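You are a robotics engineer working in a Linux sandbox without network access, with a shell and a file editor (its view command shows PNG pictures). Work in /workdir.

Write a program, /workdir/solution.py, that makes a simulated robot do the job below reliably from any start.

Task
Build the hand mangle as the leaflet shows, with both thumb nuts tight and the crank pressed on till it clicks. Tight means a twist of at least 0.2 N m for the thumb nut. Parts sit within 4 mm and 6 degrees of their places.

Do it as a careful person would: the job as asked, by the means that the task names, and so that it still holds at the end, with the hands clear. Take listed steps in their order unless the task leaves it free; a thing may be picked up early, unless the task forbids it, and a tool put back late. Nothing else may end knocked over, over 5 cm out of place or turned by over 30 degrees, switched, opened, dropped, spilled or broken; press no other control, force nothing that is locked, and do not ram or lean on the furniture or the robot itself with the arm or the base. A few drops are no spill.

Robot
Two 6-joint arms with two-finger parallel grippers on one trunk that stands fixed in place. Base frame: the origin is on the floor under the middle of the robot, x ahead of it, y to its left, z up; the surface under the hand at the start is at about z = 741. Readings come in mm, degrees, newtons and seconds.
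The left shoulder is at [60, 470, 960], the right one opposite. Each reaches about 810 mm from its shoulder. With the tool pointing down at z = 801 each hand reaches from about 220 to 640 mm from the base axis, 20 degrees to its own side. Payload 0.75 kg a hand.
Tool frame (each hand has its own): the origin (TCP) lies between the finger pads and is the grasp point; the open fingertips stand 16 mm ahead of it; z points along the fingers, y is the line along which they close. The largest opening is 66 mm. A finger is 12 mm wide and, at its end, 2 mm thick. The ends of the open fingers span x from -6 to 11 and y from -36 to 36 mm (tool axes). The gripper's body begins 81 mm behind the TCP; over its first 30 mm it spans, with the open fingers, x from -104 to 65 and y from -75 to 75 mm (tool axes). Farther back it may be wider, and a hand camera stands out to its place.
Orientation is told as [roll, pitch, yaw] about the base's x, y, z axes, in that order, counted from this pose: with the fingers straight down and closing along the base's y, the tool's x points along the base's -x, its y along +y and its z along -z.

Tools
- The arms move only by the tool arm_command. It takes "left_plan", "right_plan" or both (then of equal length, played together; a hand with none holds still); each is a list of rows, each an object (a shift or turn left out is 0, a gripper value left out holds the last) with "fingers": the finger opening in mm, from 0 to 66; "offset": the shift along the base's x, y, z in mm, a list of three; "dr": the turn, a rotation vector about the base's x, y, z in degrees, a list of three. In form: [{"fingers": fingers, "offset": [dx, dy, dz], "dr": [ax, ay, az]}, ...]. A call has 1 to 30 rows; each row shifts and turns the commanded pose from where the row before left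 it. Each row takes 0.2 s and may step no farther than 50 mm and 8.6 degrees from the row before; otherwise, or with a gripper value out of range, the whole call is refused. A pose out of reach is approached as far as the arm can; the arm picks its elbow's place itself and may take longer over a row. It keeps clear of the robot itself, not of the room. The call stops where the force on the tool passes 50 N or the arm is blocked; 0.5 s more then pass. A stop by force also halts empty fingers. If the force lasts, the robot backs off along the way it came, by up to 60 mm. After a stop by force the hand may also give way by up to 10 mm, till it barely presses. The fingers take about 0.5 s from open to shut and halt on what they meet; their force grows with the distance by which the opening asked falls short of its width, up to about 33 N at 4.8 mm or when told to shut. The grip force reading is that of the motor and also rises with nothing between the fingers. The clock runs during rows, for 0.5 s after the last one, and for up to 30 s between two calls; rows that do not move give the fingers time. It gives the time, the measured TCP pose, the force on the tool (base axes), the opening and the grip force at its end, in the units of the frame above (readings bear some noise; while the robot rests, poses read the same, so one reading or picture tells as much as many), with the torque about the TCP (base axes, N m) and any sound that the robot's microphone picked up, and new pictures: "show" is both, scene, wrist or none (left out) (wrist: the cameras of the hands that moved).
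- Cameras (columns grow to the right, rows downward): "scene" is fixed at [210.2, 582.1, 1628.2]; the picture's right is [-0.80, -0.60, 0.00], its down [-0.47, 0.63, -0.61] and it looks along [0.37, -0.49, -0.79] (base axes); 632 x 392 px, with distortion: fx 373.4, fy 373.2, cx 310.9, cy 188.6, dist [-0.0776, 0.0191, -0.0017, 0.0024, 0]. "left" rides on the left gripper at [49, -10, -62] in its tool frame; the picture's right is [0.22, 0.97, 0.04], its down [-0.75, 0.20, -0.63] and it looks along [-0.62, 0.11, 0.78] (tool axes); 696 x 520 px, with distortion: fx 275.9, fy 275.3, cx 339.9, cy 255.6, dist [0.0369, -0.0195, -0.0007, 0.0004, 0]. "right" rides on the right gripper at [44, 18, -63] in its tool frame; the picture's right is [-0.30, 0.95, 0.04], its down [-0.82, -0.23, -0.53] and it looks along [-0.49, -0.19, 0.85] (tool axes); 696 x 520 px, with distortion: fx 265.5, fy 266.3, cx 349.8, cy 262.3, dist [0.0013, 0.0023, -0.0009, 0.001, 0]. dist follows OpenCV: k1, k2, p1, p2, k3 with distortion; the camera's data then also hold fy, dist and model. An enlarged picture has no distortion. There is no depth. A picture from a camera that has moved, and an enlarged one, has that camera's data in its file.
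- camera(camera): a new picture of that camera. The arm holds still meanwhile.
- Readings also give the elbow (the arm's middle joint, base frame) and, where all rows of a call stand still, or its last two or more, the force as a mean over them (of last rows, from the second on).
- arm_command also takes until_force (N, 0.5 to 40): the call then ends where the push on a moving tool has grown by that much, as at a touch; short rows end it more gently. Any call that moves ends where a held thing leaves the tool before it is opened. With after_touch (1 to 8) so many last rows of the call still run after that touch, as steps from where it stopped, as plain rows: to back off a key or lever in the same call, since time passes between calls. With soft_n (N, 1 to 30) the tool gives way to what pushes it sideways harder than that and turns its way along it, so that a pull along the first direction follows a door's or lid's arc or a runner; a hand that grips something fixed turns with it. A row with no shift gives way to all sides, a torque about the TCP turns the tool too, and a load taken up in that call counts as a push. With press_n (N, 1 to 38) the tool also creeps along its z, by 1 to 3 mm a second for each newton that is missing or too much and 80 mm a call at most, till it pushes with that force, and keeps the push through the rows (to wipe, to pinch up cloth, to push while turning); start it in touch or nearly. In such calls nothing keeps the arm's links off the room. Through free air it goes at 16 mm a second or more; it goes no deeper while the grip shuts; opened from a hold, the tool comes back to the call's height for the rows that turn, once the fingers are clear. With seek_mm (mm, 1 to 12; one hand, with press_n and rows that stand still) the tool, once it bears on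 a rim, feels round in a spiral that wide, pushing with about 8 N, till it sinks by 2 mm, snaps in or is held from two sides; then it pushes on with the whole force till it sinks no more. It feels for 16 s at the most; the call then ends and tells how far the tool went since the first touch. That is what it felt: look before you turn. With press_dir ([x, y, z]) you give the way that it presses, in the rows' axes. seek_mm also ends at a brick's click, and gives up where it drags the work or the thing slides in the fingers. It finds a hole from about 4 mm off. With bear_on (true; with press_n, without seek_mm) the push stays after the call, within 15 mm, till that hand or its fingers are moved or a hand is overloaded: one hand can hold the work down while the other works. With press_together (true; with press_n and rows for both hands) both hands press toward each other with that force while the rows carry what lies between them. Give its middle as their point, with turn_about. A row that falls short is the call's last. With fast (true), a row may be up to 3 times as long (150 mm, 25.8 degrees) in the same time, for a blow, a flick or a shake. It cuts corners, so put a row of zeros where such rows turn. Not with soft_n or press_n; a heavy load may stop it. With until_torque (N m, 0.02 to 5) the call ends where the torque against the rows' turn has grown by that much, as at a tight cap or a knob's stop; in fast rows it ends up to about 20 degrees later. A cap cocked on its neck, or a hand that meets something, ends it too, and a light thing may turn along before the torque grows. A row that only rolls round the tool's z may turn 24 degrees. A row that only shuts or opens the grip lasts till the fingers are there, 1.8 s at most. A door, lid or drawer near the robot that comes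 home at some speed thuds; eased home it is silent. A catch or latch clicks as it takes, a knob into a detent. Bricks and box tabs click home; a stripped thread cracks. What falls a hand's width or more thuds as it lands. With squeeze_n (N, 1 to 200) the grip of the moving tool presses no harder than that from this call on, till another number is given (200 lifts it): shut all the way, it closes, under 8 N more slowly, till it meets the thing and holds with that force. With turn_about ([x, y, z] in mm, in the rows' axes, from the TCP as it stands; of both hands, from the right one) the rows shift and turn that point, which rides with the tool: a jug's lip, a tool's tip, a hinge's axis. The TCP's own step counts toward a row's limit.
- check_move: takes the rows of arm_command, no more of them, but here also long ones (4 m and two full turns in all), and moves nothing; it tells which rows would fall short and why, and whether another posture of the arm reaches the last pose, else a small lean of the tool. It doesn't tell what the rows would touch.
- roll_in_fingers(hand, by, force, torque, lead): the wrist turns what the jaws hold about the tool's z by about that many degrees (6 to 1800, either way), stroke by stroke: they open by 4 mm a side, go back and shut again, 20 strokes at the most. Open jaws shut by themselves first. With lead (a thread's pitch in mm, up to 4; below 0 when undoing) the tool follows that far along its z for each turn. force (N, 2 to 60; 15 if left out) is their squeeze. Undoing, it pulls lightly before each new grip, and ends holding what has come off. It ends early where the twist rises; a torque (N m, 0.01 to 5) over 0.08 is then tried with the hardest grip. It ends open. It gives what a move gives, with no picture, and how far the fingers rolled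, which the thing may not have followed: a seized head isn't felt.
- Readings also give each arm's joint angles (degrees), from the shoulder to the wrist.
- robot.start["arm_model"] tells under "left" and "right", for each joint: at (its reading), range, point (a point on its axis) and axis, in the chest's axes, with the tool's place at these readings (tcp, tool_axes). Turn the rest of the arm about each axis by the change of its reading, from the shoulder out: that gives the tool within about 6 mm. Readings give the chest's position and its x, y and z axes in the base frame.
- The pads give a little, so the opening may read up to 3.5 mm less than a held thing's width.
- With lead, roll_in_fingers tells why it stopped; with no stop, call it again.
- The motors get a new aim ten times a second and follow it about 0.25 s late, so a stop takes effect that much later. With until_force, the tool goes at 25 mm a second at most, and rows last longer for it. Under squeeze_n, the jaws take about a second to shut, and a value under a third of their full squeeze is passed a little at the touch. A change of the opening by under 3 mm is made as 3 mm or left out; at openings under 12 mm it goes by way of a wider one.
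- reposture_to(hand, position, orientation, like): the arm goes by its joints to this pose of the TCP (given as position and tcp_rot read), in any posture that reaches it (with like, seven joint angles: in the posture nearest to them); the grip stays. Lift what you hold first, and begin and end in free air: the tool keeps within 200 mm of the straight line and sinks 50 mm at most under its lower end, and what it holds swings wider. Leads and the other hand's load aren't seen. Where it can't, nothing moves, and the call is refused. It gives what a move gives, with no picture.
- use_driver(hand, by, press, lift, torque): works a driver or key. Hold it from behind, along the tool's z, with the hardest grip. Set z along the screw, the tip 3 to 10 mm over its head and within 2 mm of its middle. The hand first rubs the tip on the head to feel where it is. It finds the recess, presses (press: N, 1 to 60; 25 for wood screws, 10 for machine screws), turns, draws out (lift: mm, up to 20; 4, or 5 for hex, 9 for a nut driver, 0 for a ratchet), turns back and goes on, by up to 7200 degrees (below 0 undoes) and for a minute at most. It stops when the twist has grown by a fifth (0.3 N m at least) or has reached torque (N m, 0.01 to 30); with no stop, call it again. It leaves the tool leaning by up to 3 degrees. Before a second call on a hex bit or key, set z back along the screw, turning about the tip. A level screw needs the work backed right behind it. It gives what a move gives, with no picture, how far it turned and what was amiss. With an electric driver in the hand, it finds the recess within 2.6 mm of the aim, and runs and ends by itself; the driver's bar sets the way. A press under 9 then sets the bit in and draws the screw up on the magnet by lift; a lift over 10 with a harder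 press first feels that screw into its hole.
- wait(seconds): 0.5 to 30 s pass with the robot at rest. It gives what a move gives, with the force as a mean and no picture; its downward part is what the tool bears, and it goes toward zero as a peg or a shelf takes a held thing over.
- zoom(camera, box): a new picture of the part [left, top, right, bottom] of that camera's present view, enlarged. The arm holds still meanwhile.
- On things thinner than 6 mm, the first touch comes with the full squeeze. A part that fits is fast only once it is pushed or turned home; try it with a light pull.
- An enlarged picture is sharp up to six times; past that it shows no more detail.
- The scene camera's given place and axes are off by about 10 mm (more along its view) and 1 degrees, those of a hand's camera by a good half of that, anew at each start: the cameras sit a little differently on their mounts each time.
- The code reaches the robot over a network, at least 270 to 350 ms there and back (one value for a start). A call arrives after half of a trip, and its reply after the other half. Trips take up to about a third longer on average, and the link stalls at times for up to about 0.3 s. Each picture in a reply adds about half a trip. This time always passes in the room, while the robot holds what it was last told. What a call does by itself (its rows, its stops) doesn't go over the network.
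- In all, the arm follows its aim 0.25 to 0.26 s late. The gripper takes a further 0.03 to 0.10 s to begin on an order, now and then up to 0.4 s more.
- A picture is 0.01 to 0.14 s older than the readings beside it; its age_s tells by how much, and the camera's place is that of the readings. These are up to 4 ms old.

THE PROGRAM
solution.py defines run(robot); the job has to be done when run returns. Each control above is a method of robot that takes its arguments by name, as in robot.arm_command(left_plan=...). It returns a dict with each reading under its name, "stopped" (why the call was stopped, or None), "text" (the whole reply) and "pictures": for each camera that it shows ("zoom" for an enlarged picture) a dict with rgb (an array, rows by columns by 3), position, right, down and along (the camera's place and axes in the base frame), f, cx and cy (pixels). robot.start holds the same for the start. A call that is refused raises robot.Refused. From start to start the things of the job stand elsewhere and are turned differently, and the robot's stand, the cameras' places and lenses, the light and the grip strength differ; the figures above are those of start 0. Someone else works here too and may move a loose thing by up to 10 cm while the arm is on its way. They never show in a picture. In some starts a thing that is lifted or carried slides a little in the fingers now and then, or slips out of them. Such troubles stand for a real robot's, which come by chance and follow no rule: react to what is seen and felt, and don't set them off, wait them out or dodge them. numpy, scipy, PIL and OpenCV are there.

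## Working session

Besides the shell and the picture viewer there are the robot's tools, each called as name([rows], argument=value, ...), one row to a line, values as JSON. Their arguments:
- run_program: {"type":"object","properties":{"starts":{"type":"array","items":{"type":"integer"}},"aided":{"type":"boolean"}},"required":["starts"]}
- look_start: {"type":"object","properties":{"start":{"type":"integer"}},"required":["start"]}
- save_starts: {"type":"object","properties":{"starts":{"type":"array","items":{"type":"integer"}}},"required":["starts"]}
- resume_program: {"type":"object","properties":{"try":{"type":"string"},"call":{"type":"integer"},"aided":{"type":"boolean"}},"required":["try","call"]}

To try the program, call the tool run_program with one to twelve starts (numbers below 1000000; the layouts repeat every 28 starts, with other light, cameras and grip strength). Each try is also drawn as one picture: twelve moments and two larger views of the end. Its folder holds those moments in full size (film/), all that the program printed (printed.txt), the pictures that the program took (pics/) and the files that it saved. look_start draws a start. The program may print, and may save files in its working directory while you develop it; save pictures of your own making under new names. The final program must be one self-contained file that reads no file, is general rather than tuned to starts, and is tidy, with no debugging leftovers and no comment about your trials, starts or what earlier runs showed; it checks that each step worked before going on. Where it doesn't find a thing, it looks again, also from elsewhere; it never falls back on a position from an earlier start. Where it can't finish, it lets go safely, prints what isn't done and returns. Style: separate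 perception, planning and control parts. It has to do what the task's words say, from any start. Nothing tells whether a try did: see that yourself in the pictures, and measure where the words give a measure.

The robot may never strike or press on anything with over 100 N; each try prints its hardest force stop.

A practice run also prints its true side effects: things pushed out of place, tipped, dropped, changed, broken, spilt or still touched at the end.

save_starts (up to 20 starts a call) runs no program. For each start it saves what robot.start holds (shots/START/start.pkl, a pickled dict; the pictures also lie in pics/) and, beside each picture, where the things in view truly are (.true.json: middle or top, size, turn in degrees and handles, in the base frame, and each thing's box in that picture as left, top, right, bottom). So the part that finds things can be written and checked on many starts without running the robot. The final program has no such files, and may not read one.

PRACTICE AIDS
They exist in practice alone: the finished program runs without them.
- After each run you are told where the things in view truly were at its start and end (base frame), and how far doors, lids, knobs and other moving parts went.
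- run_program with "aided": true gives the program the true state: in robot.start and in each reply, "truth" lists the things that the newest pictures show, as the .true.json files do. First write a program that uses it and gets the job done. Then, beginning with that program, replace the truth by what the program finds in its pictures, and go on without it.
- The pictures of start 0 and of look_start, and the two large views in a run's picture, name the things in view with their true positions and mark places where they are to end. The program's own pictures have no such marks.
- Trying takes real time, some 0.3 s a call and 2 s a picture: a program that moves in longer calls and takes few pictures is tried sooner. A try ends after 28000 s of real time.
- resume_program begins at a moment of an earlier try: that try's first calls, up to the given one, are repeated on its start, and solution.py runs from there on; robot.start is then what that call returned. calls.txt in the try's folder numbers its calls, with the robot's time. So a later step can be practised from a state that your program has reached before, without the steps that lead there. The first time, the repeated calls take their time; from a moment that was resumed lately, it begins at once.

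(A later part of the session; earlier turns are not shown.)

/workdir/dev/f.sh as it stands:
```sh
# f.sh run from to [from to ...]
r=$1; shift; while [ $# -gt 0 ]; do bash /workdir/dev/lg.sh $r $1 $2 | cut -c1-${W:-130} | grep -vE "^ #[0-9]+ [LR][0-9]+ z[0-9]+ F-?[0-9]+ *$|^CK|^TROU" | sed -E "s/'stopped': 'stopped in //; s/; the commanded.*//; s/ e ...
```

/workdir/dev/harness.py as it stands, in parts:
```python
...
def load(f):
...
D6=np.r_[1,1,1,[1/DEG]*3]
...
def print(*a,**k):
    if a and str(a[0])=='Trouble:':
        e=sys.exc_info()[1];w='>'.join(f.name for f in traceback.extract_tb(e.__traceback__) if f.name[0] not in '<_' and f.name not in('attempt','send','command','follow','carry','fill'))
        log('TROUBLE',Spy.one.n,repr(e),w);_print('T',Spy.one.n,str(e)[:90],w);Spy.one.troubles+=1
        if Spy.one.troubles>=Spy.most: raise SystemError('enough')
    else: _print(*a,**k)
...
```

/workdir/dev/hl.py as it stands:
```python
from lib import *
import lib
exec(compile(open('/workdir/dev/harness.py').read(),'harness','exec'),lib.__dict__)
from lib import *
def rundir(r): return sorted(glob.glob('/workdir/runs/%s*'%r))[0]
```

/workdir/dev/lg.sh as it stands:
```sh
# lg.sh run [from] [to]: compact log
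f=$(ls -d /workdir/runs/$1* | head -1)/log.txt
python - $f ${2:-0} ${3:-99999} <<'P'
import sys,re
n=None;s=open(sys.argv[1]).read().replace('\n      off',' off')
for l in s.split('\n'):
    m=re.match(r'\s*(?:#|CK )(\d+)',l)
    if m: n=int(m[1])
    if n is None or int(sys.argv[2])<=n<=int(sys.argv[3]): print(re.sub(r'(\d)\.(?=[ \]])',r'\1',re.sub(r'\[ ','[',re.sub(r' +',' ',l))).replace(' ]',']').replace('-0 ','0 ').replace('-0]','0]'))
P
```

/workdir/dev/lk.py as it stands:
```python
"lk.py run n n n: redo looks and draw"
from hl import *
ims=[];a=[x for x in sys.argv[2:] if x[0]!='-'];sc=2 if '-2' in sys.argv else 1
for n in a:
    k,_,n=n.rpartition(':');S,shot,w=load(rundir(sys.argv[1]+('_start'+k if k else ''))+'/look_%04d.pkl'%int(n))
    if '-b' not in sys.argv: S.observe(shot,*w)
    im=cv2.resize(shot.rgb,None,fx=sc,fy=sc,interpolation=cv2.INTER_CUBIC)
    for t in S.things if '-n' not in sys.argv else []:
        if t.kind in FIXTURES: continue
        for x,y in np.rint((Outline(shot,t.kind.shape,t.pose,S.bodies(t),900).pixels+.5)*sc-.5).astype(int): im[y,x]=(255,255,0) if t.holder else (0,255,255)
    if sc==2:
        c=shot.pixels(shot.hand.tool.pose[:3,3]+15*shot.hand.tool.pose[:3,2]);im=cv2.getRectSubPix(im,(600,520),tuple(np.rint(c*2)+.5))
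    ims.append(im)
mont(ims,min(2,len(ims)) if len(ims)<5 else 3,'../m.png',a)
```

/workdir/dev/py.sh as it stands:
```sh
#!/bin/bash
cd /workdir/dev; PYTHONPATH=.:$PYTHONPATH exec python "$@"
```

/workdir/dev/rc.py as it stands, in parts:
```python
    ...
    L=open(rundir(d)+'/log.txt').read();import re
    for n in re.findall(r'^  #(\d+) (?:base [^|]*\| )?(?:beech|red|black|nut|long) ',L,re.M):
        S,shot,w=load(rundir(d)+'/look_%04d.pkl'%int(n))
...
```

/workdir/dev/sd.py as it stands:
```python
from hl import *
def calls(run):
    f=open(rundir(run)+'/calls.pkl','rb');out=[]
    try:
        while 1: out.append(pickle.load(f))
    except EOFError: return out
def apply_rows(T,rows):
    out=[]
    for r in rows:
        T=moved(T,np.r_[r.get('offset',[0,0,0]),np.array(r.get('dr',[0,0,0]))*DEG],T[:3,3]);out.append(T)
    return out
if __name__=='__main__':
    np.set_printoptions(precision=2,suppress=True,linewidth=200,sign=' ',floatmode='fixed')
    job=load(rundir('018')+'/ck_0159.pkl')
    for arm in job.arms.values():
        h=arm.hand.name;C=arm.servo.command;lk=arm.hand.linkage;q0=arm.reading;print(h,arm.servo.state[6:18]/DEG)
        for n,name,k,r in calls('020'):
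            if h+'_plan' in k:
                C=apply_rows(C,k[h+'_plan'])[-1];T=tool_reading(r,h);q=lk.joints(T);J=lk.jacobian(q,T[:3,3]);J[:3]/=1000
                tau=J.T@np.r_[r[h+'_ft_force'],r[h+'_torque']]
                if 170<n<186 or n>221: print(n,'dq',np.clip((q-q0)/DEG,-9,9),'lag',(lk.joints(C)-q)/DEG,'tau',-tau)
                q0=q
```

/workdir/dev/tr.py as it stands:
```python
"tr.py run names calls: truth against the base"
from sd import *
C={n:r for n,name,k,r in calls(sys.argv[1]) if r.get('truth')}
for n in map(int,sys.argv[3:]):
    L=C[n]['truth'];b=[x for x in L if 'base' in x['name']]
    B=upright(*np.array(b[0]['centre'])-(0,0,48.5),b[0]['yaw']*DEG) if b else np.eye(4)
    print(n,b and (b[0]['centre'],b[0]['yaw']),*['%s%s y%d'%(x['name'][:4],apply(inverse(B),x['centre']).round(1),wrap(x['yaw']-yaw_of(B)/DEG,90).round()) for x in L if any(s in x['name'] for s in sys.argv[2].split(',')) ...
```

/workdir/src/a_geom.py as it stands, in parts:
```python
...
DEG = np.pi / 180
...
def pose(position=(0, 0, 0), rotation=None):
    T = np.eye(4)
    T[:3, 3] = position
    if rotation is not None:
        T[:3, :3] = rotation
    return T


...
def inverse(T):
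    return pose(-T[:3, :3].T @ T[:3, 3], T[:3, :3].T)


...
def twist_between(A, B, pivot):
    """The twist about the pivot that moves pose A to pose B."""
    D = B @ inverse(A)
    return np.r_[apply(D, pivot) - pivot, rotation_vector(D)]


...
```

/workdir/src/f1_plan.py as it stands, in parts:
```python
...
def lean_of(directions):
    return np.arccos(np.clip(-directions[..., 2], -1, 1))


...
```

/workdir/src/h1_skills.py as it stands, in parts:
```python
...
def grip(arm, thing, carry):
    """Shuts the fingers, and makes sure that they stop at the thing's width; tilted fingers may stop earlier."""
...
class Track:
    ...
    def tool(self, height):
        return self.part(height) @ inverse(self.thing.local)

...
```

```bash
cd /workdir/dev; W=130 bash f.sh 053_start42 92 135 | sed -E 's/base [^|]*\| //' | paste - - ; python tr.py 053_start42 pan $(ls ../runs/053_start42/look_01[0-3]* | sed 's/.*look_0//; s/.pkl//') | sed -E 's/\(.*\)//' | paste - - -
```

```text
 #92 R6 z849 F-4 off 1.4,-2.0,-0.4	 #93 base 77/591 d1.3,0.1
SLID [470.3 49.9 -108.3]	PICK pan left pinch (74.3, 0, 16) skew [0 0] lean 24/22 from [685.5 221.5 754.2] to [370 98 749.6] table t207
 #95 L1 z836 F-4 w15.8 	 #98 pan 82/647 d1.1,0.7 | bar 90/179
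 #99 L4 z802 F2 off -0.9,-0.5,-1.5	 #100 pan 89/473 | short 97/34 | bar 87/69
 #101 L5 z778 F2 off 1.1,-0.6,2.6	 #102 L1 z778 F1 w2.2 
 #103 L5 z810 F-6 off -0.4,-0.8,-1.3	 #104 pan* 83/317 d1.5,3.2
PUT pan left pinch (74.3, 0, 16) skew [0 0] lean 24/25 from [686.8 222.7 782.6] to [370 98 749.3] table t225	 #107 pan* 79>86/320 | nut 77/81 d0.7,2.3
 #108 L6 z775 F5 off 2.4,-2.8,2.2	 arrived True h -2.0 [2.5 -2.9 -1.9 -0.2 -0.2 0]
 #110 L1 z774 F2 w16.1 	 #111 L6 z828 F-4 off 1.6,-2.1,-1.6
 #112 pan 67>69/542 d4.7,1.3 | nut 72/100	PICK pan left pinch (0, 0, 14) skew [0 0] lean 7/7 from [372.7 94.5 748.9] to [475.6 48.6 760.9] seat t243
 #113 L1 z828 F-3 w66.0 	 #115 pan 66>75/587 d3.3,1.1
 #116 L4 z803 F3 off 0.9,-1.0,0.6	 #117 pan 80/671 d0.4,0.8 | nut 63/110 d0.2,1.4
 #118 L5 z773 F3 off 0.2,0.8,-0.1	 #119 L1 z773 F4 w55.2 
 #120 L4 z805 F-6 off 0.9,0.7,-0.4	 #121 pan* 74/626 d1.3,1.9
PUT pan left pinch (0, 0, 14) skew [0 0] lean 7/7 from [375.2 93.4 781.8] to [475.6 48.6 760.9] seat t257	 #123 pan* 79/629
 #125 pan* 10>18/632 | pan* 77/570 e(6,-1,-1)	 #127 pan* 79>81/564 d0.7,0.4
 #128 L6 z815 F38 offR 12.9,-2.0,38.0 r4.3	 #129 pan* 81/565
 miss 17.3 h 41.8 12.0,-1.6,-0.6 r4.3	 #130 L5 z815 F38 offR 12.8,-2.5,37.3 r4.2
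 #131 pan* 81/565	 miss 17.7 h 41.4 12.3,-1.9,-0.6 r4.3
 #132 L5 z814 F1 {row 5 (left hand): the force on the tool passed its limit at 50 N (the readings are from 	 #133 L3 z813 F16 off 7.7,-1.5,21.6 r1.7
 #134 pan* 80/559	
100  drip[-231.6  149.8   16.5] y10	104  drip[-231.9  150.7   47.5] y11	107  drip[ -16.3 -111.5   44.5] y3
112  drip[ -10.3 -104.3   10.5] y4	115  drip[ -10.3 -104.3   10.5] y4	117  drip[ -10.3 -104.3   10.5] y4
121  drip[ -11.5 -103.6   43.5] y4	123  drip[  8.9  11.3 202.5] y-20	125  drip[-33.9 -51.   86.5] y-2
127  drip[-2.4 17.1 85.5] y4	129  drip[-1.8 18.4 70.5] y3	131  drip[-1.8 18.4 69.5] y3
134  drip[-1.5 14.2 67.5] y1		
```

```bash
cd /workdir/dev; python lk.py 053 42:123 42:125 >/dev/null 2>&1; cat > /tmp/x.py <<'EOF'
from hl import *
for n in (123,127):
    S,shot,w=load('/workdir/runs/053_start42/look_%04d.pkl'%n);h=shot.hand;print(twist_between(h.grip,inverse(h.held.local),h.grip[:3,3])*D6,lean_of(h.tool.pose[:3,2])/DEG)
EOF
./py.sh /tmp/x.py; python gap.py 053_start42 129:128 | cut -c1-200
```

```text
[-1.2 -0.3 -1.6  1.9  0.2 -0. ] 16.34105042541323
[  5.3   0.1 -14.1   0.1  58.8  -0.1] 69.03267587057601
129:128 F [-22.9  15.3  38.2] Ftool [ 30.8  27.9 -22.1] nearest point of force line [-67.9  -4.  -99.5] up [0.92, 0.05, -0.39]
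   [('-10.2', 'base1', [-65.0, -8.0, -118.0, 22.0]), ('-4.5', 'base0', [-98.0, -14.0, -102.0, 12.0]), ('-0.1', 'pan1', [8.0, -29.0, 15.0, 1.0]), ('-0.0', 'pan3', [-2.0, 29.0, 15.0, 1.0])]
   tips in part [[-4.7, 0.0, 3.3], [-9.4, 0.0, 13.7]] z [-0.91, 0.0, -0.41]
```

View /workdir/m.png

```text
The path /workdir/m.png does not exist. Please provide a valid path.
```

```bash
cd /workdir/dev; sed -n '/^class Solid/,$p' ../src/a_geom.py | grep -v '^$'
```

```text
class Solid:
    """A convex body, kept as its vertices and its bounding planes."""
    def __init__(self, vertices, planes=None):
        self.vertices = np.asarray(vertices, float)
        if planes is None:
            planes = np.unique(ConvexHull(self.vertices).equations.round(5), axis=0)
        self.planes = planes
    def placed(self, T):
        normals = self.planes[:, :3] @ T[:3, :3].T
        return Solid(apply(T, self.vertices), np.c_[normals, self.planes[:, 3] - normals @ T[:3, 3]])
    @cached_property
    def ball(self):
        """The centre and radius of a ball round it."""
        centre = self.vertices.mean(0)
        return centre, norm(self.vertices - centre, axis=1).max()
    @cached_property
    def box(self):
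        return self.vertices.min(0), self.vertices.max(0)
    def distance(self, points):
        """A lower bound of each point's distance; below zero inside."""
        return (points @ self.planes[:, :3].T + self.planes[:, 3]).max(-1)
    def hides(self, points, eye, margin):
        """Which points lie behind the body, grown by the margin, as seen from the eye."""
        start = points @ self.planes[:, :3].T + self.planes[:, 3] - margin
        slope = (eye - points) @ self.planes[:, :3].T
        crossing = -start / np.where(np.abs(slope) < 1e-9, 1e-9, slope)
        enter = np.where(slope < 0, crossing, 0).max(1)
        leave = np.where(slope >= 0, crossing, 1).min(1)
        return np.maximum(enter, 0) < np.minimum(leave, 1)
class Shape:
    """A thing's convex bodies, and the edges that a picture of it shows."""
    SPACING = 0.8
    def __init__(self):
        self.solids, self.lines, self.rounds = [], [], []
    def path(self, points, weight=1.0, closed=False):
        points = np.asarray(points, float)
        if closed:
            points = np.r_[points, points[:1]]
            self.lines.append((a, b, weight))
        return self
    def rectangle(self, centre, half_x, half_y, weight=1.0):
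        steps = [(-half_x, -half_y, 0), (half_x, -half_y, 0), (half_x, half_y, 0), (-half_x, half_y, 0)]
        return self.path(np.add(centre, steps), weight, closed=True)
    def circle(self, centre, axis, radius, weight=1.0):
        u, v = across(axis)
        angles = np.arange(32)[:, None] * np.pi / 16
        return self.path(centre + radius * (np.cos(angles) * u + np.sin(angles) * v), weight, closed=True)
    def body(self, vertices):
        self.solids.append(Solid(vertices))
        return self
    def block(self, low, high):
        return self.body(corners(low, high))
    def box(self, low, high, top=1.0, sides=1.0, foot=1.0):
        middle, half = np.add(low, high) / 2, np.subtract(high, low) / 2
        self.rectangle(middle + half * Z, half[0], half[1], top)
        self.rectangle(middle - half * Z, half[0], half[1], foot)
        for x, y in itertools.product(*zip(low[:2], high[:2])):
            self.path([(x, y, low[2]), (x, y, high[2])], sides)
        return self.block(low, high)
    def rod(self, a, b, radius, end_radius=None, sides=1.0, ends=(1.0, 1.0), solid=True):
        a, b = np.asarray(a, float), np.asarray(b, float)
        radii = (radius, radius if end_radius is None else end_radius)
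        axis = unit(b - a)
        self.rounds.append((a, b, *radii, sides))
        for centre, r, weight in zip((a, b), radii, ends):
            self.circle(centre, axis, r, weight)
        if solid:
            u, v = across(axis)
            angles = np.arange(12)[:, None] * np.pi / 6
            rim = np.cos(angles) * u + np.sin(angles) * v
            self.body(np.r_[a + radii[0] * rim, b + radii[1] * rim])
        return self
    @classmethod
    def _sample(cls, lines):
        rows = [np.zeros((0, 7))]
        for a, b, weight in lines:
            if weight > 0:
                n = max(1, round(norm(b - a) / cls.SPACING))
                share = (np.arange(n)[:, None] + 0.5) / n
                rows.append(np.c_[a + share * (b - a), np.tile(np.r_[unit(b - a), weight], (n, 1))])
        return np.concatenate(rows)
    @cached_property
    def _fixed_samples(self):
        return self._sample(self.lines)
    @cached_property
    def vertices(self):
        return np.concatenate([solid.vertices for solid in self.solids])
    @cached_property
    def middle(self):
        return (self.vertices.min(0) + self.vertices.max(0)) / 2
    @cached_property
    def radius(self):
        return norm(self.vertices - self.middle, axis=1).max()
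    @cached_property
    def core(self):
        """Points spread through the first two bodies."""
        rng = np.random.default_rng(0)
        return np.concatenate([rng.dirichlet(np.full(len(s.vertices), 2.5 / len(s.vertices)), count) @ s.vertices
                               for s, count in zip(self.solids, (30, 15))])
    @cached_property
    def skin(self):
        """Points along its edges and outlines."""
        points = np.concatenate([self.edges(1e4 * axis)[:, :3] for axis in (X, Y, Z)])
        return points[np.unique(np.rint(points / 9), axis=0, return_index=True)[1]]
    def edges(self, eye):
        """Rows of point, direction and weight, with the outlines of round bodies as seen from the eye."""
        outlines = []
        for a, b, radius_a, radius_b, weight in self.rounds:
            axis = unit(b - a)
            toward = eye - a - (eye - a) @ axis * axis
            cosine = (radius_a + (radius_b - radius_a) * ((eye - a) @ axis) / norm(b - a)) / max(norm(toward), 1e-6)
            if abs(cosine) < 0.95:
                for side in (-1, 1):
                    out = cosine * unit(toward) + side * np.sqrt(1 - cosine ** 2) * np.cross(axis, unit(toward))
                    outlines.append((a + radius_a * out, b + radius_b * out, weight))
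        return np.r_[self._fixed_samples, self._sample(outlines)]
    def placed(self, T):
        return [solid.placed(T) for solid in self.solids]
```

```bash
cd /workdir; wc -l src/*.py; ls runs | tail -8; cat dev/py.sh; cat dev/ed.py; cat dev/f.sh; cp -r src src_bak_$(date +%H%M)
```

```text
   256 src/a_geom.py
   149 src/b1_robot.py
   301 src/b2_parts.py
   260 src/c_vision.py
   118 src/d_estimate.py
   179 src/e2_hand.py
   344 src/e3_scene.py
   108 src/e_detect.py
   166 src/f1_plan.py
   282 src/f2_plan.py
    99 src/f3_route.py
    89 src/g1_servo.py
   140 src/g2_arm.py
   370 src/h1_skills.py
    69 src/h2_fasten.py
   209 src/i_job.py
  3139 total
052_start14
052_start15
052_start16
052_start17
053_start18
053_start19
053_start42
053_start44
#!/bin/bash
cd /workdir/dev; PYTHONPATH=.:$PYTHONPATH exec python "$@"
def sub(f,a,b):
    f='/workdir/src/'+f if not f.startswith('/') else f
    import glob;f=glob.glob(f+'*')[0]
    s=open(f).read();assert s.count(a)==1,(f,a,s.count(a));open(f,'w').write(s.replace(a,b))
def between(f,a,b,new):
    "replace from the start of a up to (not including) b; b None = end of file"
    import glob;f=glob.glob('/workdir/src/'+f+'*')[0]
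    s=open(f).read();assert s.count(a)==1,(f,a,s.count(a));i=s.index(a);j=len(s) if b is None else s.index(b,i+1)
    open(f,'w').write(s[:i]+new+s[j:])
# f.sh run from to [from to ...]
r=$1; shift; while [ $# -gt 0 ]; do bash /workdir/dev/lg.sh $r $1 $2 | cut -c1-${W:-130} | grep -vE "^ #[0-9]+ [LR][0-9]+ z[0-9]+ F-?[0-9]+ *$|^CK|^TROU" | sed -E "s/'stopped': 'stopped in //; s/; the commanded.*//; s/ e\([-0-9,]*\)| e\?//"; shift 2; echo; done
```

```bash
cd /workdir; cat src/a_geom.py; cat src/h1_skills.py
```

```text
import itertools
from collections import Counter
from contextlib import contextmanager
from copy import copy
from dataclasses import dataclass, replace
from functools import cached_property, lru_cache

import cv2
import numpy as np
from scipy.linalg import block_diag
from scipy.spatial import ConvexHull
from scipy.spatial.transform import Rotation


class Trouble(Exception):
    """A step didn't work as planned."""


class Lost(Trouble):
    """Something isn't where it was seen."""


# =============================================================================
# Geometry (mm and radians; a pose is a 4 x 4 matrix)
# =============================================================================

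DEG = np.pi / 180
X, Y, Z = np.eye(3)
norm = np.linalg.norm


def unit(v):
    v = np.asarray(v, float)
    return v / np.maximum(norm(v, axis=-1, keepdims=True), 1e-12)


def wrap(angle, period=2 * np.pi):
    return (angle + period / 2) % period - period / 2


def pose(position=(0, 0, 0), rotation=None):
    T = np.eye(4)
    T[:3, 3] = position
    if rotation is not None:
        T[:3, :3] = rotation
    return T


def shift(x=0.0, y=0.0, z=0.0):
    return pose((x, y, z))


def rotation_matrix(vector):
    return cv2.Rodrigues(np.asarray(vector, float))[0]


def rotation_vector(matrix):
    return Rotation.from_matrix(matrix[:3, :3]).as_rotvec()


def turn(axis, angle, about=(0, 0, 0)):
    R = rotation_matrix(np.asarray(axis) * angle)
    return pose(about - R @ about, R)


def inverse(T):
    return pose(-T[:3, :3].T @ T[:3, 3], T[:3, :3].T)


def apply(T, points):
    return np.asarray(points, float) @ T[:3, :3].T + T[:3, 3]


def upright(x, y, z, yaw=0.0):
    return shift(x, y, z) @ turn(Z, yaw)


def yaw_of(T):
    return np.arctan2(T[1, 0] - T[0, 1], T[0, 0] + T[1, 1])


def angle_between(a, b):
    return np.arccos(np.clip(unit(a) @ unit(b), -1, 1))


def moved(T, twist, pivot):
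    """T after a shift twist[:3] and a turn twist[3:] about the pivot."""
    R = rotation_matrix(twist[3:])
    return pose(pivot - R @ pivot + twist[:3], R) @ T


def twist_between(A, B, pivot):
    """The twist about the pivot that moves pose A to pose B."""
    D = B @ inverse(A)
    return np.r_[apply(D, pivot) - pivot, rotation_vector(D)]


def blend(A, B, share):
    return moved(A, share * twist_between(A, B, A[:3, 3]), A[:3, 3])


def across(axis):
    """Two unit vectors at right angles to the axis and to each other."""
    u = unit(np.cross(axis, X if abs(axis[0]) < 0.7 else Y))
    return u, np.cross(axis, u)


def corners(low, high):
    return np.array(list(itertools.product(*zip(low, high))), float)


class Solid:
    """A convex body, kept as its vertices and its bounding planes."""

    def __init__(self, vertices, planes=None):
        self.vertices = np.asarray(vertices, float)
        if planes is None:
            planes = np.unique(ConvexHull(self.vertices).equations.round(5), axis=0)
        self.planes = planes

    def placed(self, T):
        normals = self.planes[:, :3] @ T[:3, :3].T
        return Solid(apply(T, self.vertices), np.c_[normals, self.planes[:, 3] - normals @ T[:3, 3]])

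    @cached_property
    def ball(self):
        """The centre and radius of a ball round it."""
        centre = self.vertices.mean(0)
        return centre, norm(self.vertices - centre, axis=1).max()

    @cached_property
    def box(self):
        return self.vertices.min(0), self.vertices.max(0)

    def distance(self, points):
        """A lower bound of each point's distance; below zero inside."""
        return (points @ self.planes[:, :3].T + self.planes[:, 3]).max(-1)

    def hides(self, points, eye, margin):
        """Which points lie behind the body, grown by the margin, as seen from the eye."""
        start = points @ self.planes[:, :3].T + self.planes[:, 3] - margin
        slope = (eye - points) @ self.planes[:, :3].T
        crossing = -start / np.where(np.abs(slope) < 1e-9, 1e-9, slope)
        enter = np.where(slope < 0, crossing, 0).max(1)
        leave = np.where(slope >= 0, crossing, 1).min(1)
        return np.maximum(enter, 0) < np.minimum(leave, 1)


class Shape:
    """A thing's convex bodies, and the edges that a picture of it shows."""

    SPACING = 0.8

    def __init__(self):
        self.solids, self.lines, self.rounds = [], [], []

    def path(self, points, weight=1.0, closed=False):
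        points = np.asarray(points, float)
        if closed:
            points = np.r_[points, points[:1]]
            self.lines.append((a, b, weight))
        return self

    def rectangle(self, centre, half_x, half_y, weight=1.0):
        steps = [(-half_x, -half_y, 0), (half_x, -half_y, 0), (half_x, half_y, 0), (-half_x, half_y, 0)]
        return self.path(np.add(centre, steps), weight, closed=True)

    def circle(self, centre, axis, radius, weight=1.0):
        u, v = across(axis)
        angles = np.arange(32)[:, None] * np.pi / 16
        return self.path(centre + radius * (np.cos(angles) * u + np.sin(angles) * v), weight, closed=True)

    def body(self, vertices):
        self.solids.append(Solid(vertices))
        return self

    def block(self, low, high):
        return self.body(corners(low, high))

    def box(self, low, high, top=1.0, sides=1.0, foot=1.0):
        middle, half = np.add(low, high) / 2, np.subtract(high, low) / 2
        self.rectangle(middle + half * Z, half[0], half[1], top)
        self.rectangle(middle - half * Z, half[0], half[1], foot)
        for x, y in itertools.product(*zip(low[:2], high[:2])):
            self.path([(x, y, low[2]), (x, y, high[2])], sides)
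        return self.block(low, high)

    def rod(self, a, b, radius, end_radius=None, sides=1.0, ends=(1.0, 1.0), solid=True):
        a, b = np.asarray(a, float), np.asarray(b, float)
        radii = (radius, radius if end_radius is None else end_radius)
        axis = unit(b - a)
        self.rounds.append((a, b, *radii, sides))
        for centre, r, weight in zip((a, b), radii, ends):
            self.circle(centre, axis, r, weight)
        if solid:
            u, v = across(axis)
            angles = np.arange(12)[:, None] * np.pi / 6
            rim = np.cos(angles) * u + np.sin(angles) * v
            self.body(np.r_[a + radii[0] * rim, b + radii[1] * rim])
        return self

    @classmethod
    def _sample(cls, lines):
        rows = [np.zeros((0, 7))]
        for a, b, weight in lines:
            if weight > 0:
                n = max(1, round(norm(b - a) / cls.SPACING))
                share = (np.arange(n)[:, None] + 0.5) / n
                rows.append(np.c_[a + share * (b - a), np.tile(np.r_[unit(b - a), weight], (n, 1))])
        return np.concatenate(rows)

    @cached_property
    def _fixed_samples(self):
        return self._sample(self.lines)

    @cached_property
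    def vertices(self):
        return np.concatenate([solid.vertices for solid in self.solids])

    @cached_property
    def middle(self):
        return (self.vertices.min(0) + self.vertices.max(0)) / 2

    @cached_property
    def radius(self):
        return norm(self.vertices - self.middle, axis=1).max()

    @cached_property
    def core(self):
        """Points spread through the first two bodies."""
        rng = np.random.default_rng(0)
        return np.concatenate([rng.dirichlet(np.full(len(s.vertices), 2.5 / len(s.vertices)), count) @ s.vertices
                               for s, count in zip(self.solids, (30, 15))])

    @cached_property
    def skin(self):
        """Points along its edges and outlines."""
        points = np.concatenate([self.edges(1e4 * axis)[:, :3] for axis in (X, Y, Z)])
        return points[np.unique(np.rint(points / 9), axis=0, return_index=True)[1]]

    def edges(self, eye):
        """Rows of point, direction and weight, with the outlines of round bodies as seen from the eye."""
        outlines = []
        for a, b, radius_a, radius_b, weight in self.rounds:
            axis = unit(b - a)
            toward = eye - a - (eye - a) @ axis * axis
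            cosine = (radius_a + (radius_b - radius_a) * ((eye - a) @ axis) / norm(b - a)) / max(norm(toward), 1e-6)
            if abs(cosine) < 0.95:
                for side in (-1, 1):
                    out = cosine * unit(toward) + side * np.sqrt(1 - cosine ** 2) * np.cross(axis, unit(toward))
                    outlines.append((a + radius_a * out, b + radius_b * out, weight))
        return np.r_[self._fixed_samples, self._sample(outlines)]

    def placed(self, T):
        return [solid.placed(T) for solid in self.solids]
# =============================================================================
# Control: taking and putting parts
# =============================================================================

PRESS = 4.0
BRACE = 24.0
SNAP = 36.0


def close_in(arm, thing, carry, tolerance):
    """Brings the open fingers round a thing, looking at it on the way; returns False if it lies otherwise than planned for."""
    hand, planned = arm.hand, carry.tool(thing.pose)
    arm.scene.unsettle(thing, 0.15)
    for back in (30, 0):
        arm.look(thing)
        change = twist_between(planned, carry.tool(thing.pose), planned[:3, 3])
        if max(norm(change[:3]) / 8, norm(change[3:]) / (6 * DEG)) > tolerance:
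            return False
        if back:
            arm.glide(carry.tool(thing.pose) @ shift(z=-back))
    tool = carry.tool(thing.pose)
    on_floor = Room(arm.scene).clearance(hand, tool[None], hand.bulk())[1][0] < 1.5
    arm.push(shift(z=-2.0 * on_floor) @ tool)
    if norm((hand.tool.pose - tool)[:3, 3]) > 5 + 2 * on_floor:
        raise Trouble(f'the fingers are held up on their way round the {thing.kind.name}')
    return True


def reach_for(arm, thing, carry, tolerance=1.0):
    """Goes to a thing and closes in on it; where that doesn't work out, the hand draws back again."""
    standoff, there = carry.tool(thing.pose) @ shift(z=-STANDOFF), False
    arm.fingers(carry.source.opening(carry.pinch))
    arm.travel(standoff)
    try:
        there = close_in(arm, thing, carry, tolerance)
    finally:
        if not there:
            arm.push(standoff, pace=15)
    return there


def grip(arm, thing, carry):
    """Shuts the fingers, and makes sure that they stop at the thing's width; tilted fingers may stop earlier."""
    arm.fingers(0)
    width = arm.hand.opening
    if not max(carry.pinch.width - 5, 1) < width < carry.pinch.width + 2 + 20 * abs(carry.source.skew[1]):
        let_go(arm, carry.source.opening(carry.pinch))
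        thing.missed = True
        raise Lost(f'the fingers close to {width:.0f} mm on the {thing.kind.name}')


def let_go(arm, opening, retreat=STANDOFF - 15):
    arm.fingers(opening)
    arm.servo.carry(0)
    arm.glide(arm.aim @ shift(z=-20), arm.aim @ shift(z=-retreat), pace=12)


def draw_up(arm, height):
    """Lifts a part off its guide in short steps, steering back onto the line so that it doesn't jam; returns whether it comes.

    A part that has been tried before may come more slowly.
    """
    start, trim = arm.hand.tool.pose, np.zeros(2)
    for _ in range(int(height / 5) * min(1 + len(arm.hand.held.failed_grips), 3)):
        gone = (arm.hand.tool.pose - start)[:3, 3]
        if gone[2] > height - 7:
            return True
        trim = np.clip(trim - 0.7 * gone[:2], -7, 7)
        arm.push(shift(*trim, min(gone[2] + 12, height + 4)) @ start)
    arm.push(start)
    return False


def pick(arm, thing, carry):
    """Takes a part up; a roller that lies too far out for the shoulder is first drawn nearer."""
    if not reach_for(arm, thing, carry):
        return
    grip(arm, thing, carry)
    arm.scene.grasp(arm.hand, thing, carry.grip, carry.pinch)
    overload = arm.hand.linkage.burden(arm.reading, thing.kind.mass) - 0.92
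    if overload > 0.015:
        axle, tool = thing.pose[:3, :3] @ thing.kind.axle * (1, 1, 0), arm.hand.tool.pose
        inward = axle * np.sign(axle @ (arm.hand.linkage.shoulder - tool[:3, 3]))
        arm.push(shift(z=6) @ tool, shift(*6 * Z + 600 * overload * inward) @ tool)
    arm.servo.carry(thing.kind.mass)
    if thing.lift < 20:
        arm.glide(shift(z=thing.lift + HEADROOM) @ arm.hand.tool.pose, pace=9)
    elif not draw_up(arm, thing.lift + HEADROOM):
        arm.scene.release(arm.hand, carry.source.pose)
        raise Trouble(f'the {thing.kind.name} sticks')
    arm.look(thing)
    thing.lift = 15


def hand_over(giver, taker, thing, give, take):
    """Passes a held part from hand to hand in the air."""
    giver.travel(give.goal @ inverse(thing.local))
    giver.look(thing)
    take = replace(take, grip=inverse(give.goal) @ take.source.pose @ take.grip, source=replace(take.source, pose=give.goal))
    if reach_for(taker, thing, take, 2.5):
        grip(taker, thing, take)
        giver.hand.held = None
        taker.scene.grasp(taker.hand, thing, take.grip, take.pinch)
        taker.servo.carry(thing.kind.mass)
        let_go(giver, give.stop.opening(give.pinch))
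        taker.look(thing)


class Track:
    """The line along which a held part goes to its goal, as the newest estimate has it."""

    def __init__(self, scene, thing, carry):
        self.thing, self.seat = thing, carry.stop.seat
        self.anchor = scene.the(BASE) if self.seat else scene.top
        self.goal = inverse(self.anchor.pose) @ carry.goal
        self.length = norm(carry.stop.way)
        self.spare = (self.seat.spare if self.seat else 2.7) + carry.pinch.blur
        self.up = unit(carry.stop.way @ self.anchor.pose[:3, :3])
        entry = thing.kind.shape.placed(shift(*carry.stop.way) @ carry.goal)
        self.mates, self.guides = np.zeros((0, 3)), []
        for other in scene.things:
            if self.seat and other.kind is (self.seat.guide or BASE) and not other.loose:
                near = np.min([solid.distance(other.skin) for solid in entry], 0) < 12
                self.mates = np.r_[self.mates, other.skin[near]]
                if other.seat and near.any():
                    self.guides.append((other, other.kind.shape.skin[near].mean(0)))

    def part(self, height):
        """The part's pose at a height over its goal; at the entry it follows the guides, which stand a little loose."""
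        offsets = [apply(guide.local, point) - apply(guide.kind.alike(guide.seat.place, guide.local), point) for guide, point in self.guides]
        offset = np.mean(offsets or [np.zeros(3)], 0) * np.clip(height / self.length, 0, 1)
        return self.anchor.pose @ shift(*offset + (height - offset @ self.up) * self.up) @ self.goal

    def tool(self, height):
        return self.part(height) @ inverse(self.thing.local)

    @property
    def onward(self):
        return -self.anchor.pose[:3, :3] @ self.up

    def height(self):
        return (apply(inverse(self.anchor.pose), self.thing.middle) - apply(self.goal, self.thing.kind.shape.middle)) @ self.up

    def arrived(self, grace=0.0):
        if not self.seat:
            return self.height() < self.spare + grace
        gaps = apply(self.part(0) - self.thing.pose, self.thing.kind.shape.vertices) @ self.onward
        return self.thing.fast or (max(self.height(), gaps.max() - 1.5) < self.spare + grace and norm(self.offset()) < 6)

    def rest(self):
        """The pose in which the part comes to rest when it is let go at the end of the line."""
        if not self.seat:
            return self.part(0)
        place, kind = self.anchor.pose @ self.seat.place, self.thing.kind
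        if kind is CRANK:
            return pose(place[:3, 3], self.part(0)[:3, :3])
        return self.thing.pose if kind is NUT else kind.alike(place, self.thing.pose)

    def offset(self):
        """The shift that would bring the part's middle onto the line."""
        return apply(self.part(self.height()), self.thing.kind.shape.middle) - self.thing.middle

    def miss(self):
        """How far the part is beside the line, at its farthest point."""
        return norm(apply(self.thing.pose - self.part(self.height()), self.thing.kind.shape.vertices), axis=1).max()


def bring_over(arm, track):
    """Brings a held part over its entry, with a look at the base and one at the entry on the way."""
    scene, thing, height = arm.scene, track.thing, track.length + HEADROOM
    wanted = (thing, scene.the(BASE)) if track.seat else (thing,)
    if track.seat:
        scene.sway()
        arm.travel(track.tool(height), short_by=120)
        arm.look(*wanted)
        if thing.kind not in ROLLERS:
            arm.travel(plan_vantage(scene, arm.shot, track.tool(height), track.mates))
            arm.look(*wanted)
    arm.travel(track.tool(height))
    arm.look(*wanted)


def line_up(arm, track, height):
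    """Brings a held part onto its line at some height."""
    for _ in range(3):
        arm.run_up(track.tool(height), track.onward)
        arm.look(track.thing)
        if track.miss() < 0.9 + track.thing.kind.shape.radius / 100:
            break


def descend(arm, track):
    """Lowers a held part in short steps till it is held up."""
    top = track.height()
    while True:
        before = track.height()
        aim = max(before - min(11 + 0.4 * (top - before), 20), -PRESS) if track.seat else -PRESS
        arm.push(track.tool(aim))
        if aim == -PRESS or before - track.height() < 0.55 * (before - aim):
            return


def rub(arm, track):
    """Slides a part that is held up round wider and wider circles, pressing lightly; returns whether it sinks."""
    height, (u, v) = track.height(), across(track.onward)
    circle = [np.cos(angle) * u + np.sin(angle) * v for angle in np.linspace(0, 2 * np.pi, 13)] + [0 * u]
    for radius in (2.5, 4.5, 6.5, 8.5)[:4 if track.thing.kind is BAR else 2]:
        arm.push(*(shift(*radius * point) @ track.tool(height - PRESS) for point in circle), pace=9)
        arm.look(track.thing)
        if track.arrived() or track.height() < height - 2:
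            return True
    return False


def lower(arm, track):
    """Lowers a held part into its seat; where it is held up, rubs it about, or else lifts it and lines it up anew."""
    height = track.length
    for _ in range(3):
        line_up(arm, track, height + 4)
        for _ in range(4):
            descend(arm, track)
            arm.look(track.thing)
            if track.arrived():
                return
            if not rub(arm, track):
                break
        height = min(track.height() + 3, track.length)


def bed_in(arm, track):
    """Lays a roller on its bearings and lets it sink into their grooves; if a collar rides up, slides it toward the low end."""
    descend(arm, track)
    arm.servo.carry(0)
    for overshoot in (0, 8, 12, 16):
        axle = track.thing.pose[:3, 0]
        slope = axle @ track.onward
        way = axle * np.sign(slope) if abs(slope) > 0.9 * DEG else unit(track.offset())
        arm.push(shift(*overshoot * way) @ track.tool(-PRESS), pace=3)
        arm.relax()
        arm.fingers(arm.hand.pinch.width + 5)
        arm.fingers(0)
        arm.scene.unsettle(track.thing, 0.5)
        arm.look(track.thing)
        if track.arrived():
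            break


@contextmanager
def held_down(arm):
    """Has a hand bear on the base meanwhile, down and against the push on the crank, so that it doesn't slide."""
    base, hold = arm.scene.the(BASE), plan_brace(arm.scene, arm.hand)
    arm.fingers(0)
    arm.travel(base.pose @ hold @ shift(z=-STANDOFF))
    arm.look(base)
    tool = base.pose @ hold
    try:
        arm.push(tool @ shift(z=-20), tool)
        arm.press(tool, apply(tool, (PAD_MIDDLE, 0, FINGERTIP)), unit(0.3 * base.pose[:3, 0] - Z), BRACE)
        arm.scene.unsettle(base, 0.2)
        yield
    finally:
        arm.relax()
        let_go(arm, 13)
        arm.scene.unsettle(base, 0.3)
        arm.look(base)


def press_on(arm, track):
    """Slips the crank onto its axle and pushes till it clicks; then draws the roller back to the middle of its end play."""
    crank = track.thing
    with held_down(arm.other):
        arm.look(crank, arm.scene.the(BASE))
        lower(arm, track)
        if track.arrived(2):
            arm.press(track.tool(-PRESS), crank.pose[:3, 3], track.onward, SNAP)
        arm.relax()
        if not arm.clicked:
            raise Trouble("the crank doesn't click on")
        crank.fast, pushed = True, track.height()
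        for lead in range(3, 24, 2):
            if track.height() < pushed + 2.5:
                arm.push(track.tool(pushed + lead))
        arm.relax()


def leave(arm, track, opening):
    """Lets go of a held part at the end of its line, and draws back out of the way in which a crank may swing."""
    arm.scene.release(arm.hand, track.rest(), track.seat)
    arm.relax()
    let_go(arm, *((opening + 6, 110) if track.thing.fast else (opening,)))


def check_seat(arm, thing):
    """Looks at a part that has been put in its seat, from elsewhere too if in doubt; one that doesn't sit right counts as loose."""
    seen = not arm.scene.observe(arm.snap(), thing)
    for view in plan_views(arm.scene, arm.hand, thing, 170, 2 * (not seen or thing.misfit > 1)):
        arm.travel(view)
        arm.scene.unsettle(thing, 0.3)
        seen |= not arm.scene.observe(arm.snap(), thing)
    thing.missed = not seen
    if thing.missed:
        raise Lost(f"the {thing.kind.name} doesn't show in its place")
    if thing.misfit > 1.3:
        thing.seat = None
        raise Trouble(f"the {thing.kind.name} doesn't sit in its place")


def put(arm, thing, carry):
    """Brings a held part to its seat or to a place on the table; if it doesn't go in, it is drawn out again."""
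    track = Track(arm.scene, thing, carry)
    bring_over(arm, track)
    try:
        ({LONG_ROLLER: bed_in, SHORT_ROLLER: bed_in, CRANK: press_on}.get(thing.kind, lower) if track.seat else descend)(arm, track)
        if not track.arrived(0.8):
            raise (Trouble if track.seat else Lost)(f"the {thing.kind.name} doesn't go into its place")
    except Trouble:
        if not arm.hand.emptied and not thing.fast:
            arm.push(track.tool(track.length + HEADROOM), pace=10)
            raise
    leave(arm, track, carry.stop.opening(carry.pinch))
    if track.seat and not thing.fast:
        check_seat(arm, thing)
    else:
        arm.look(thing)


def lay_aside(arm):
    """Puts the held part down on the table by feel alone."""
    carry = plan_aside(arm.scene, arm.hand.held)
    track = Track(arm.scene, arm.hand.held, carry)
    arm.travel(track.tool(track.length + HEADROOM))
    descend(arm, track)
    leave(arm, track, carry.stop.opening(carry.pinch))


def slide_base(arms, scene, goal):
    """Slides the base over the table with both hands."""
    base = scene.the(BASE)
    carries = plan_base_grips(scene, goal)
    for arm, carry in zip(arms, carries):
        if not reach_for(arm, base, carry):
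            raise Trouble('the base has been moved')
        grip(arm, base, carry)
    holds = [inverse(base.pose) @ arm.hand.tool.pose for arm in arms]
    aim = base.pose
    for _ in range(5):
        lag = twist_between(base.pose, goal, base.pose[:3, 3])
        if norm(lag[:3]) < 5 and abs(lag[5]) < 3 * DEG:
            break
        aim = moved(aim, lag, aim[:3, 3])
        if norm((aim - goal)[:3, 3]) > 50:
            break
        push_together(arms, [aim @ hold for hold in holds])
        left, right = (arm.hand.tool.pose[:3, 3] for arm in arms)
        was_left, was_right = ((base.pose @ hold)[:3, 3] for hold in holds)
        change = np.r_[(left + right - was_left - was_right)[:2] / 2, 0, 0, 0, np.cross(unit(was_right - was_left), unit(right - left))[2]]
        base.local = inverse(scene.top.pose) @ moved(base.pose, change, (was_left + was_right) / 2)
    scene.unsettle(base, 0.5)
    push_together(arms, [arm.hand.tool.pose for arm in arms])
    for arm, carry in zip(arms, carries):
        let_go(arm, carry.stop.opening(carry.pinch))
        arm.look(base)


def push_together(arms, tools):
    """Moves both hands to their poses in one call."""
    count = min(int(max(norm((tool - arm.aim)[:3, 3]) for arm, tool in zip(arms, tools)) / 7) + 2, Arm.ROWS)
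    plans = {arm.hand.name + '_plan': arm.servo.rows(arm.line([blend(arm.aim, tool, (step + 1) / count) for step in range(count)], 45))
             for arm, tool in zip(arms, tools)}
    arms[0].command(plans)
```

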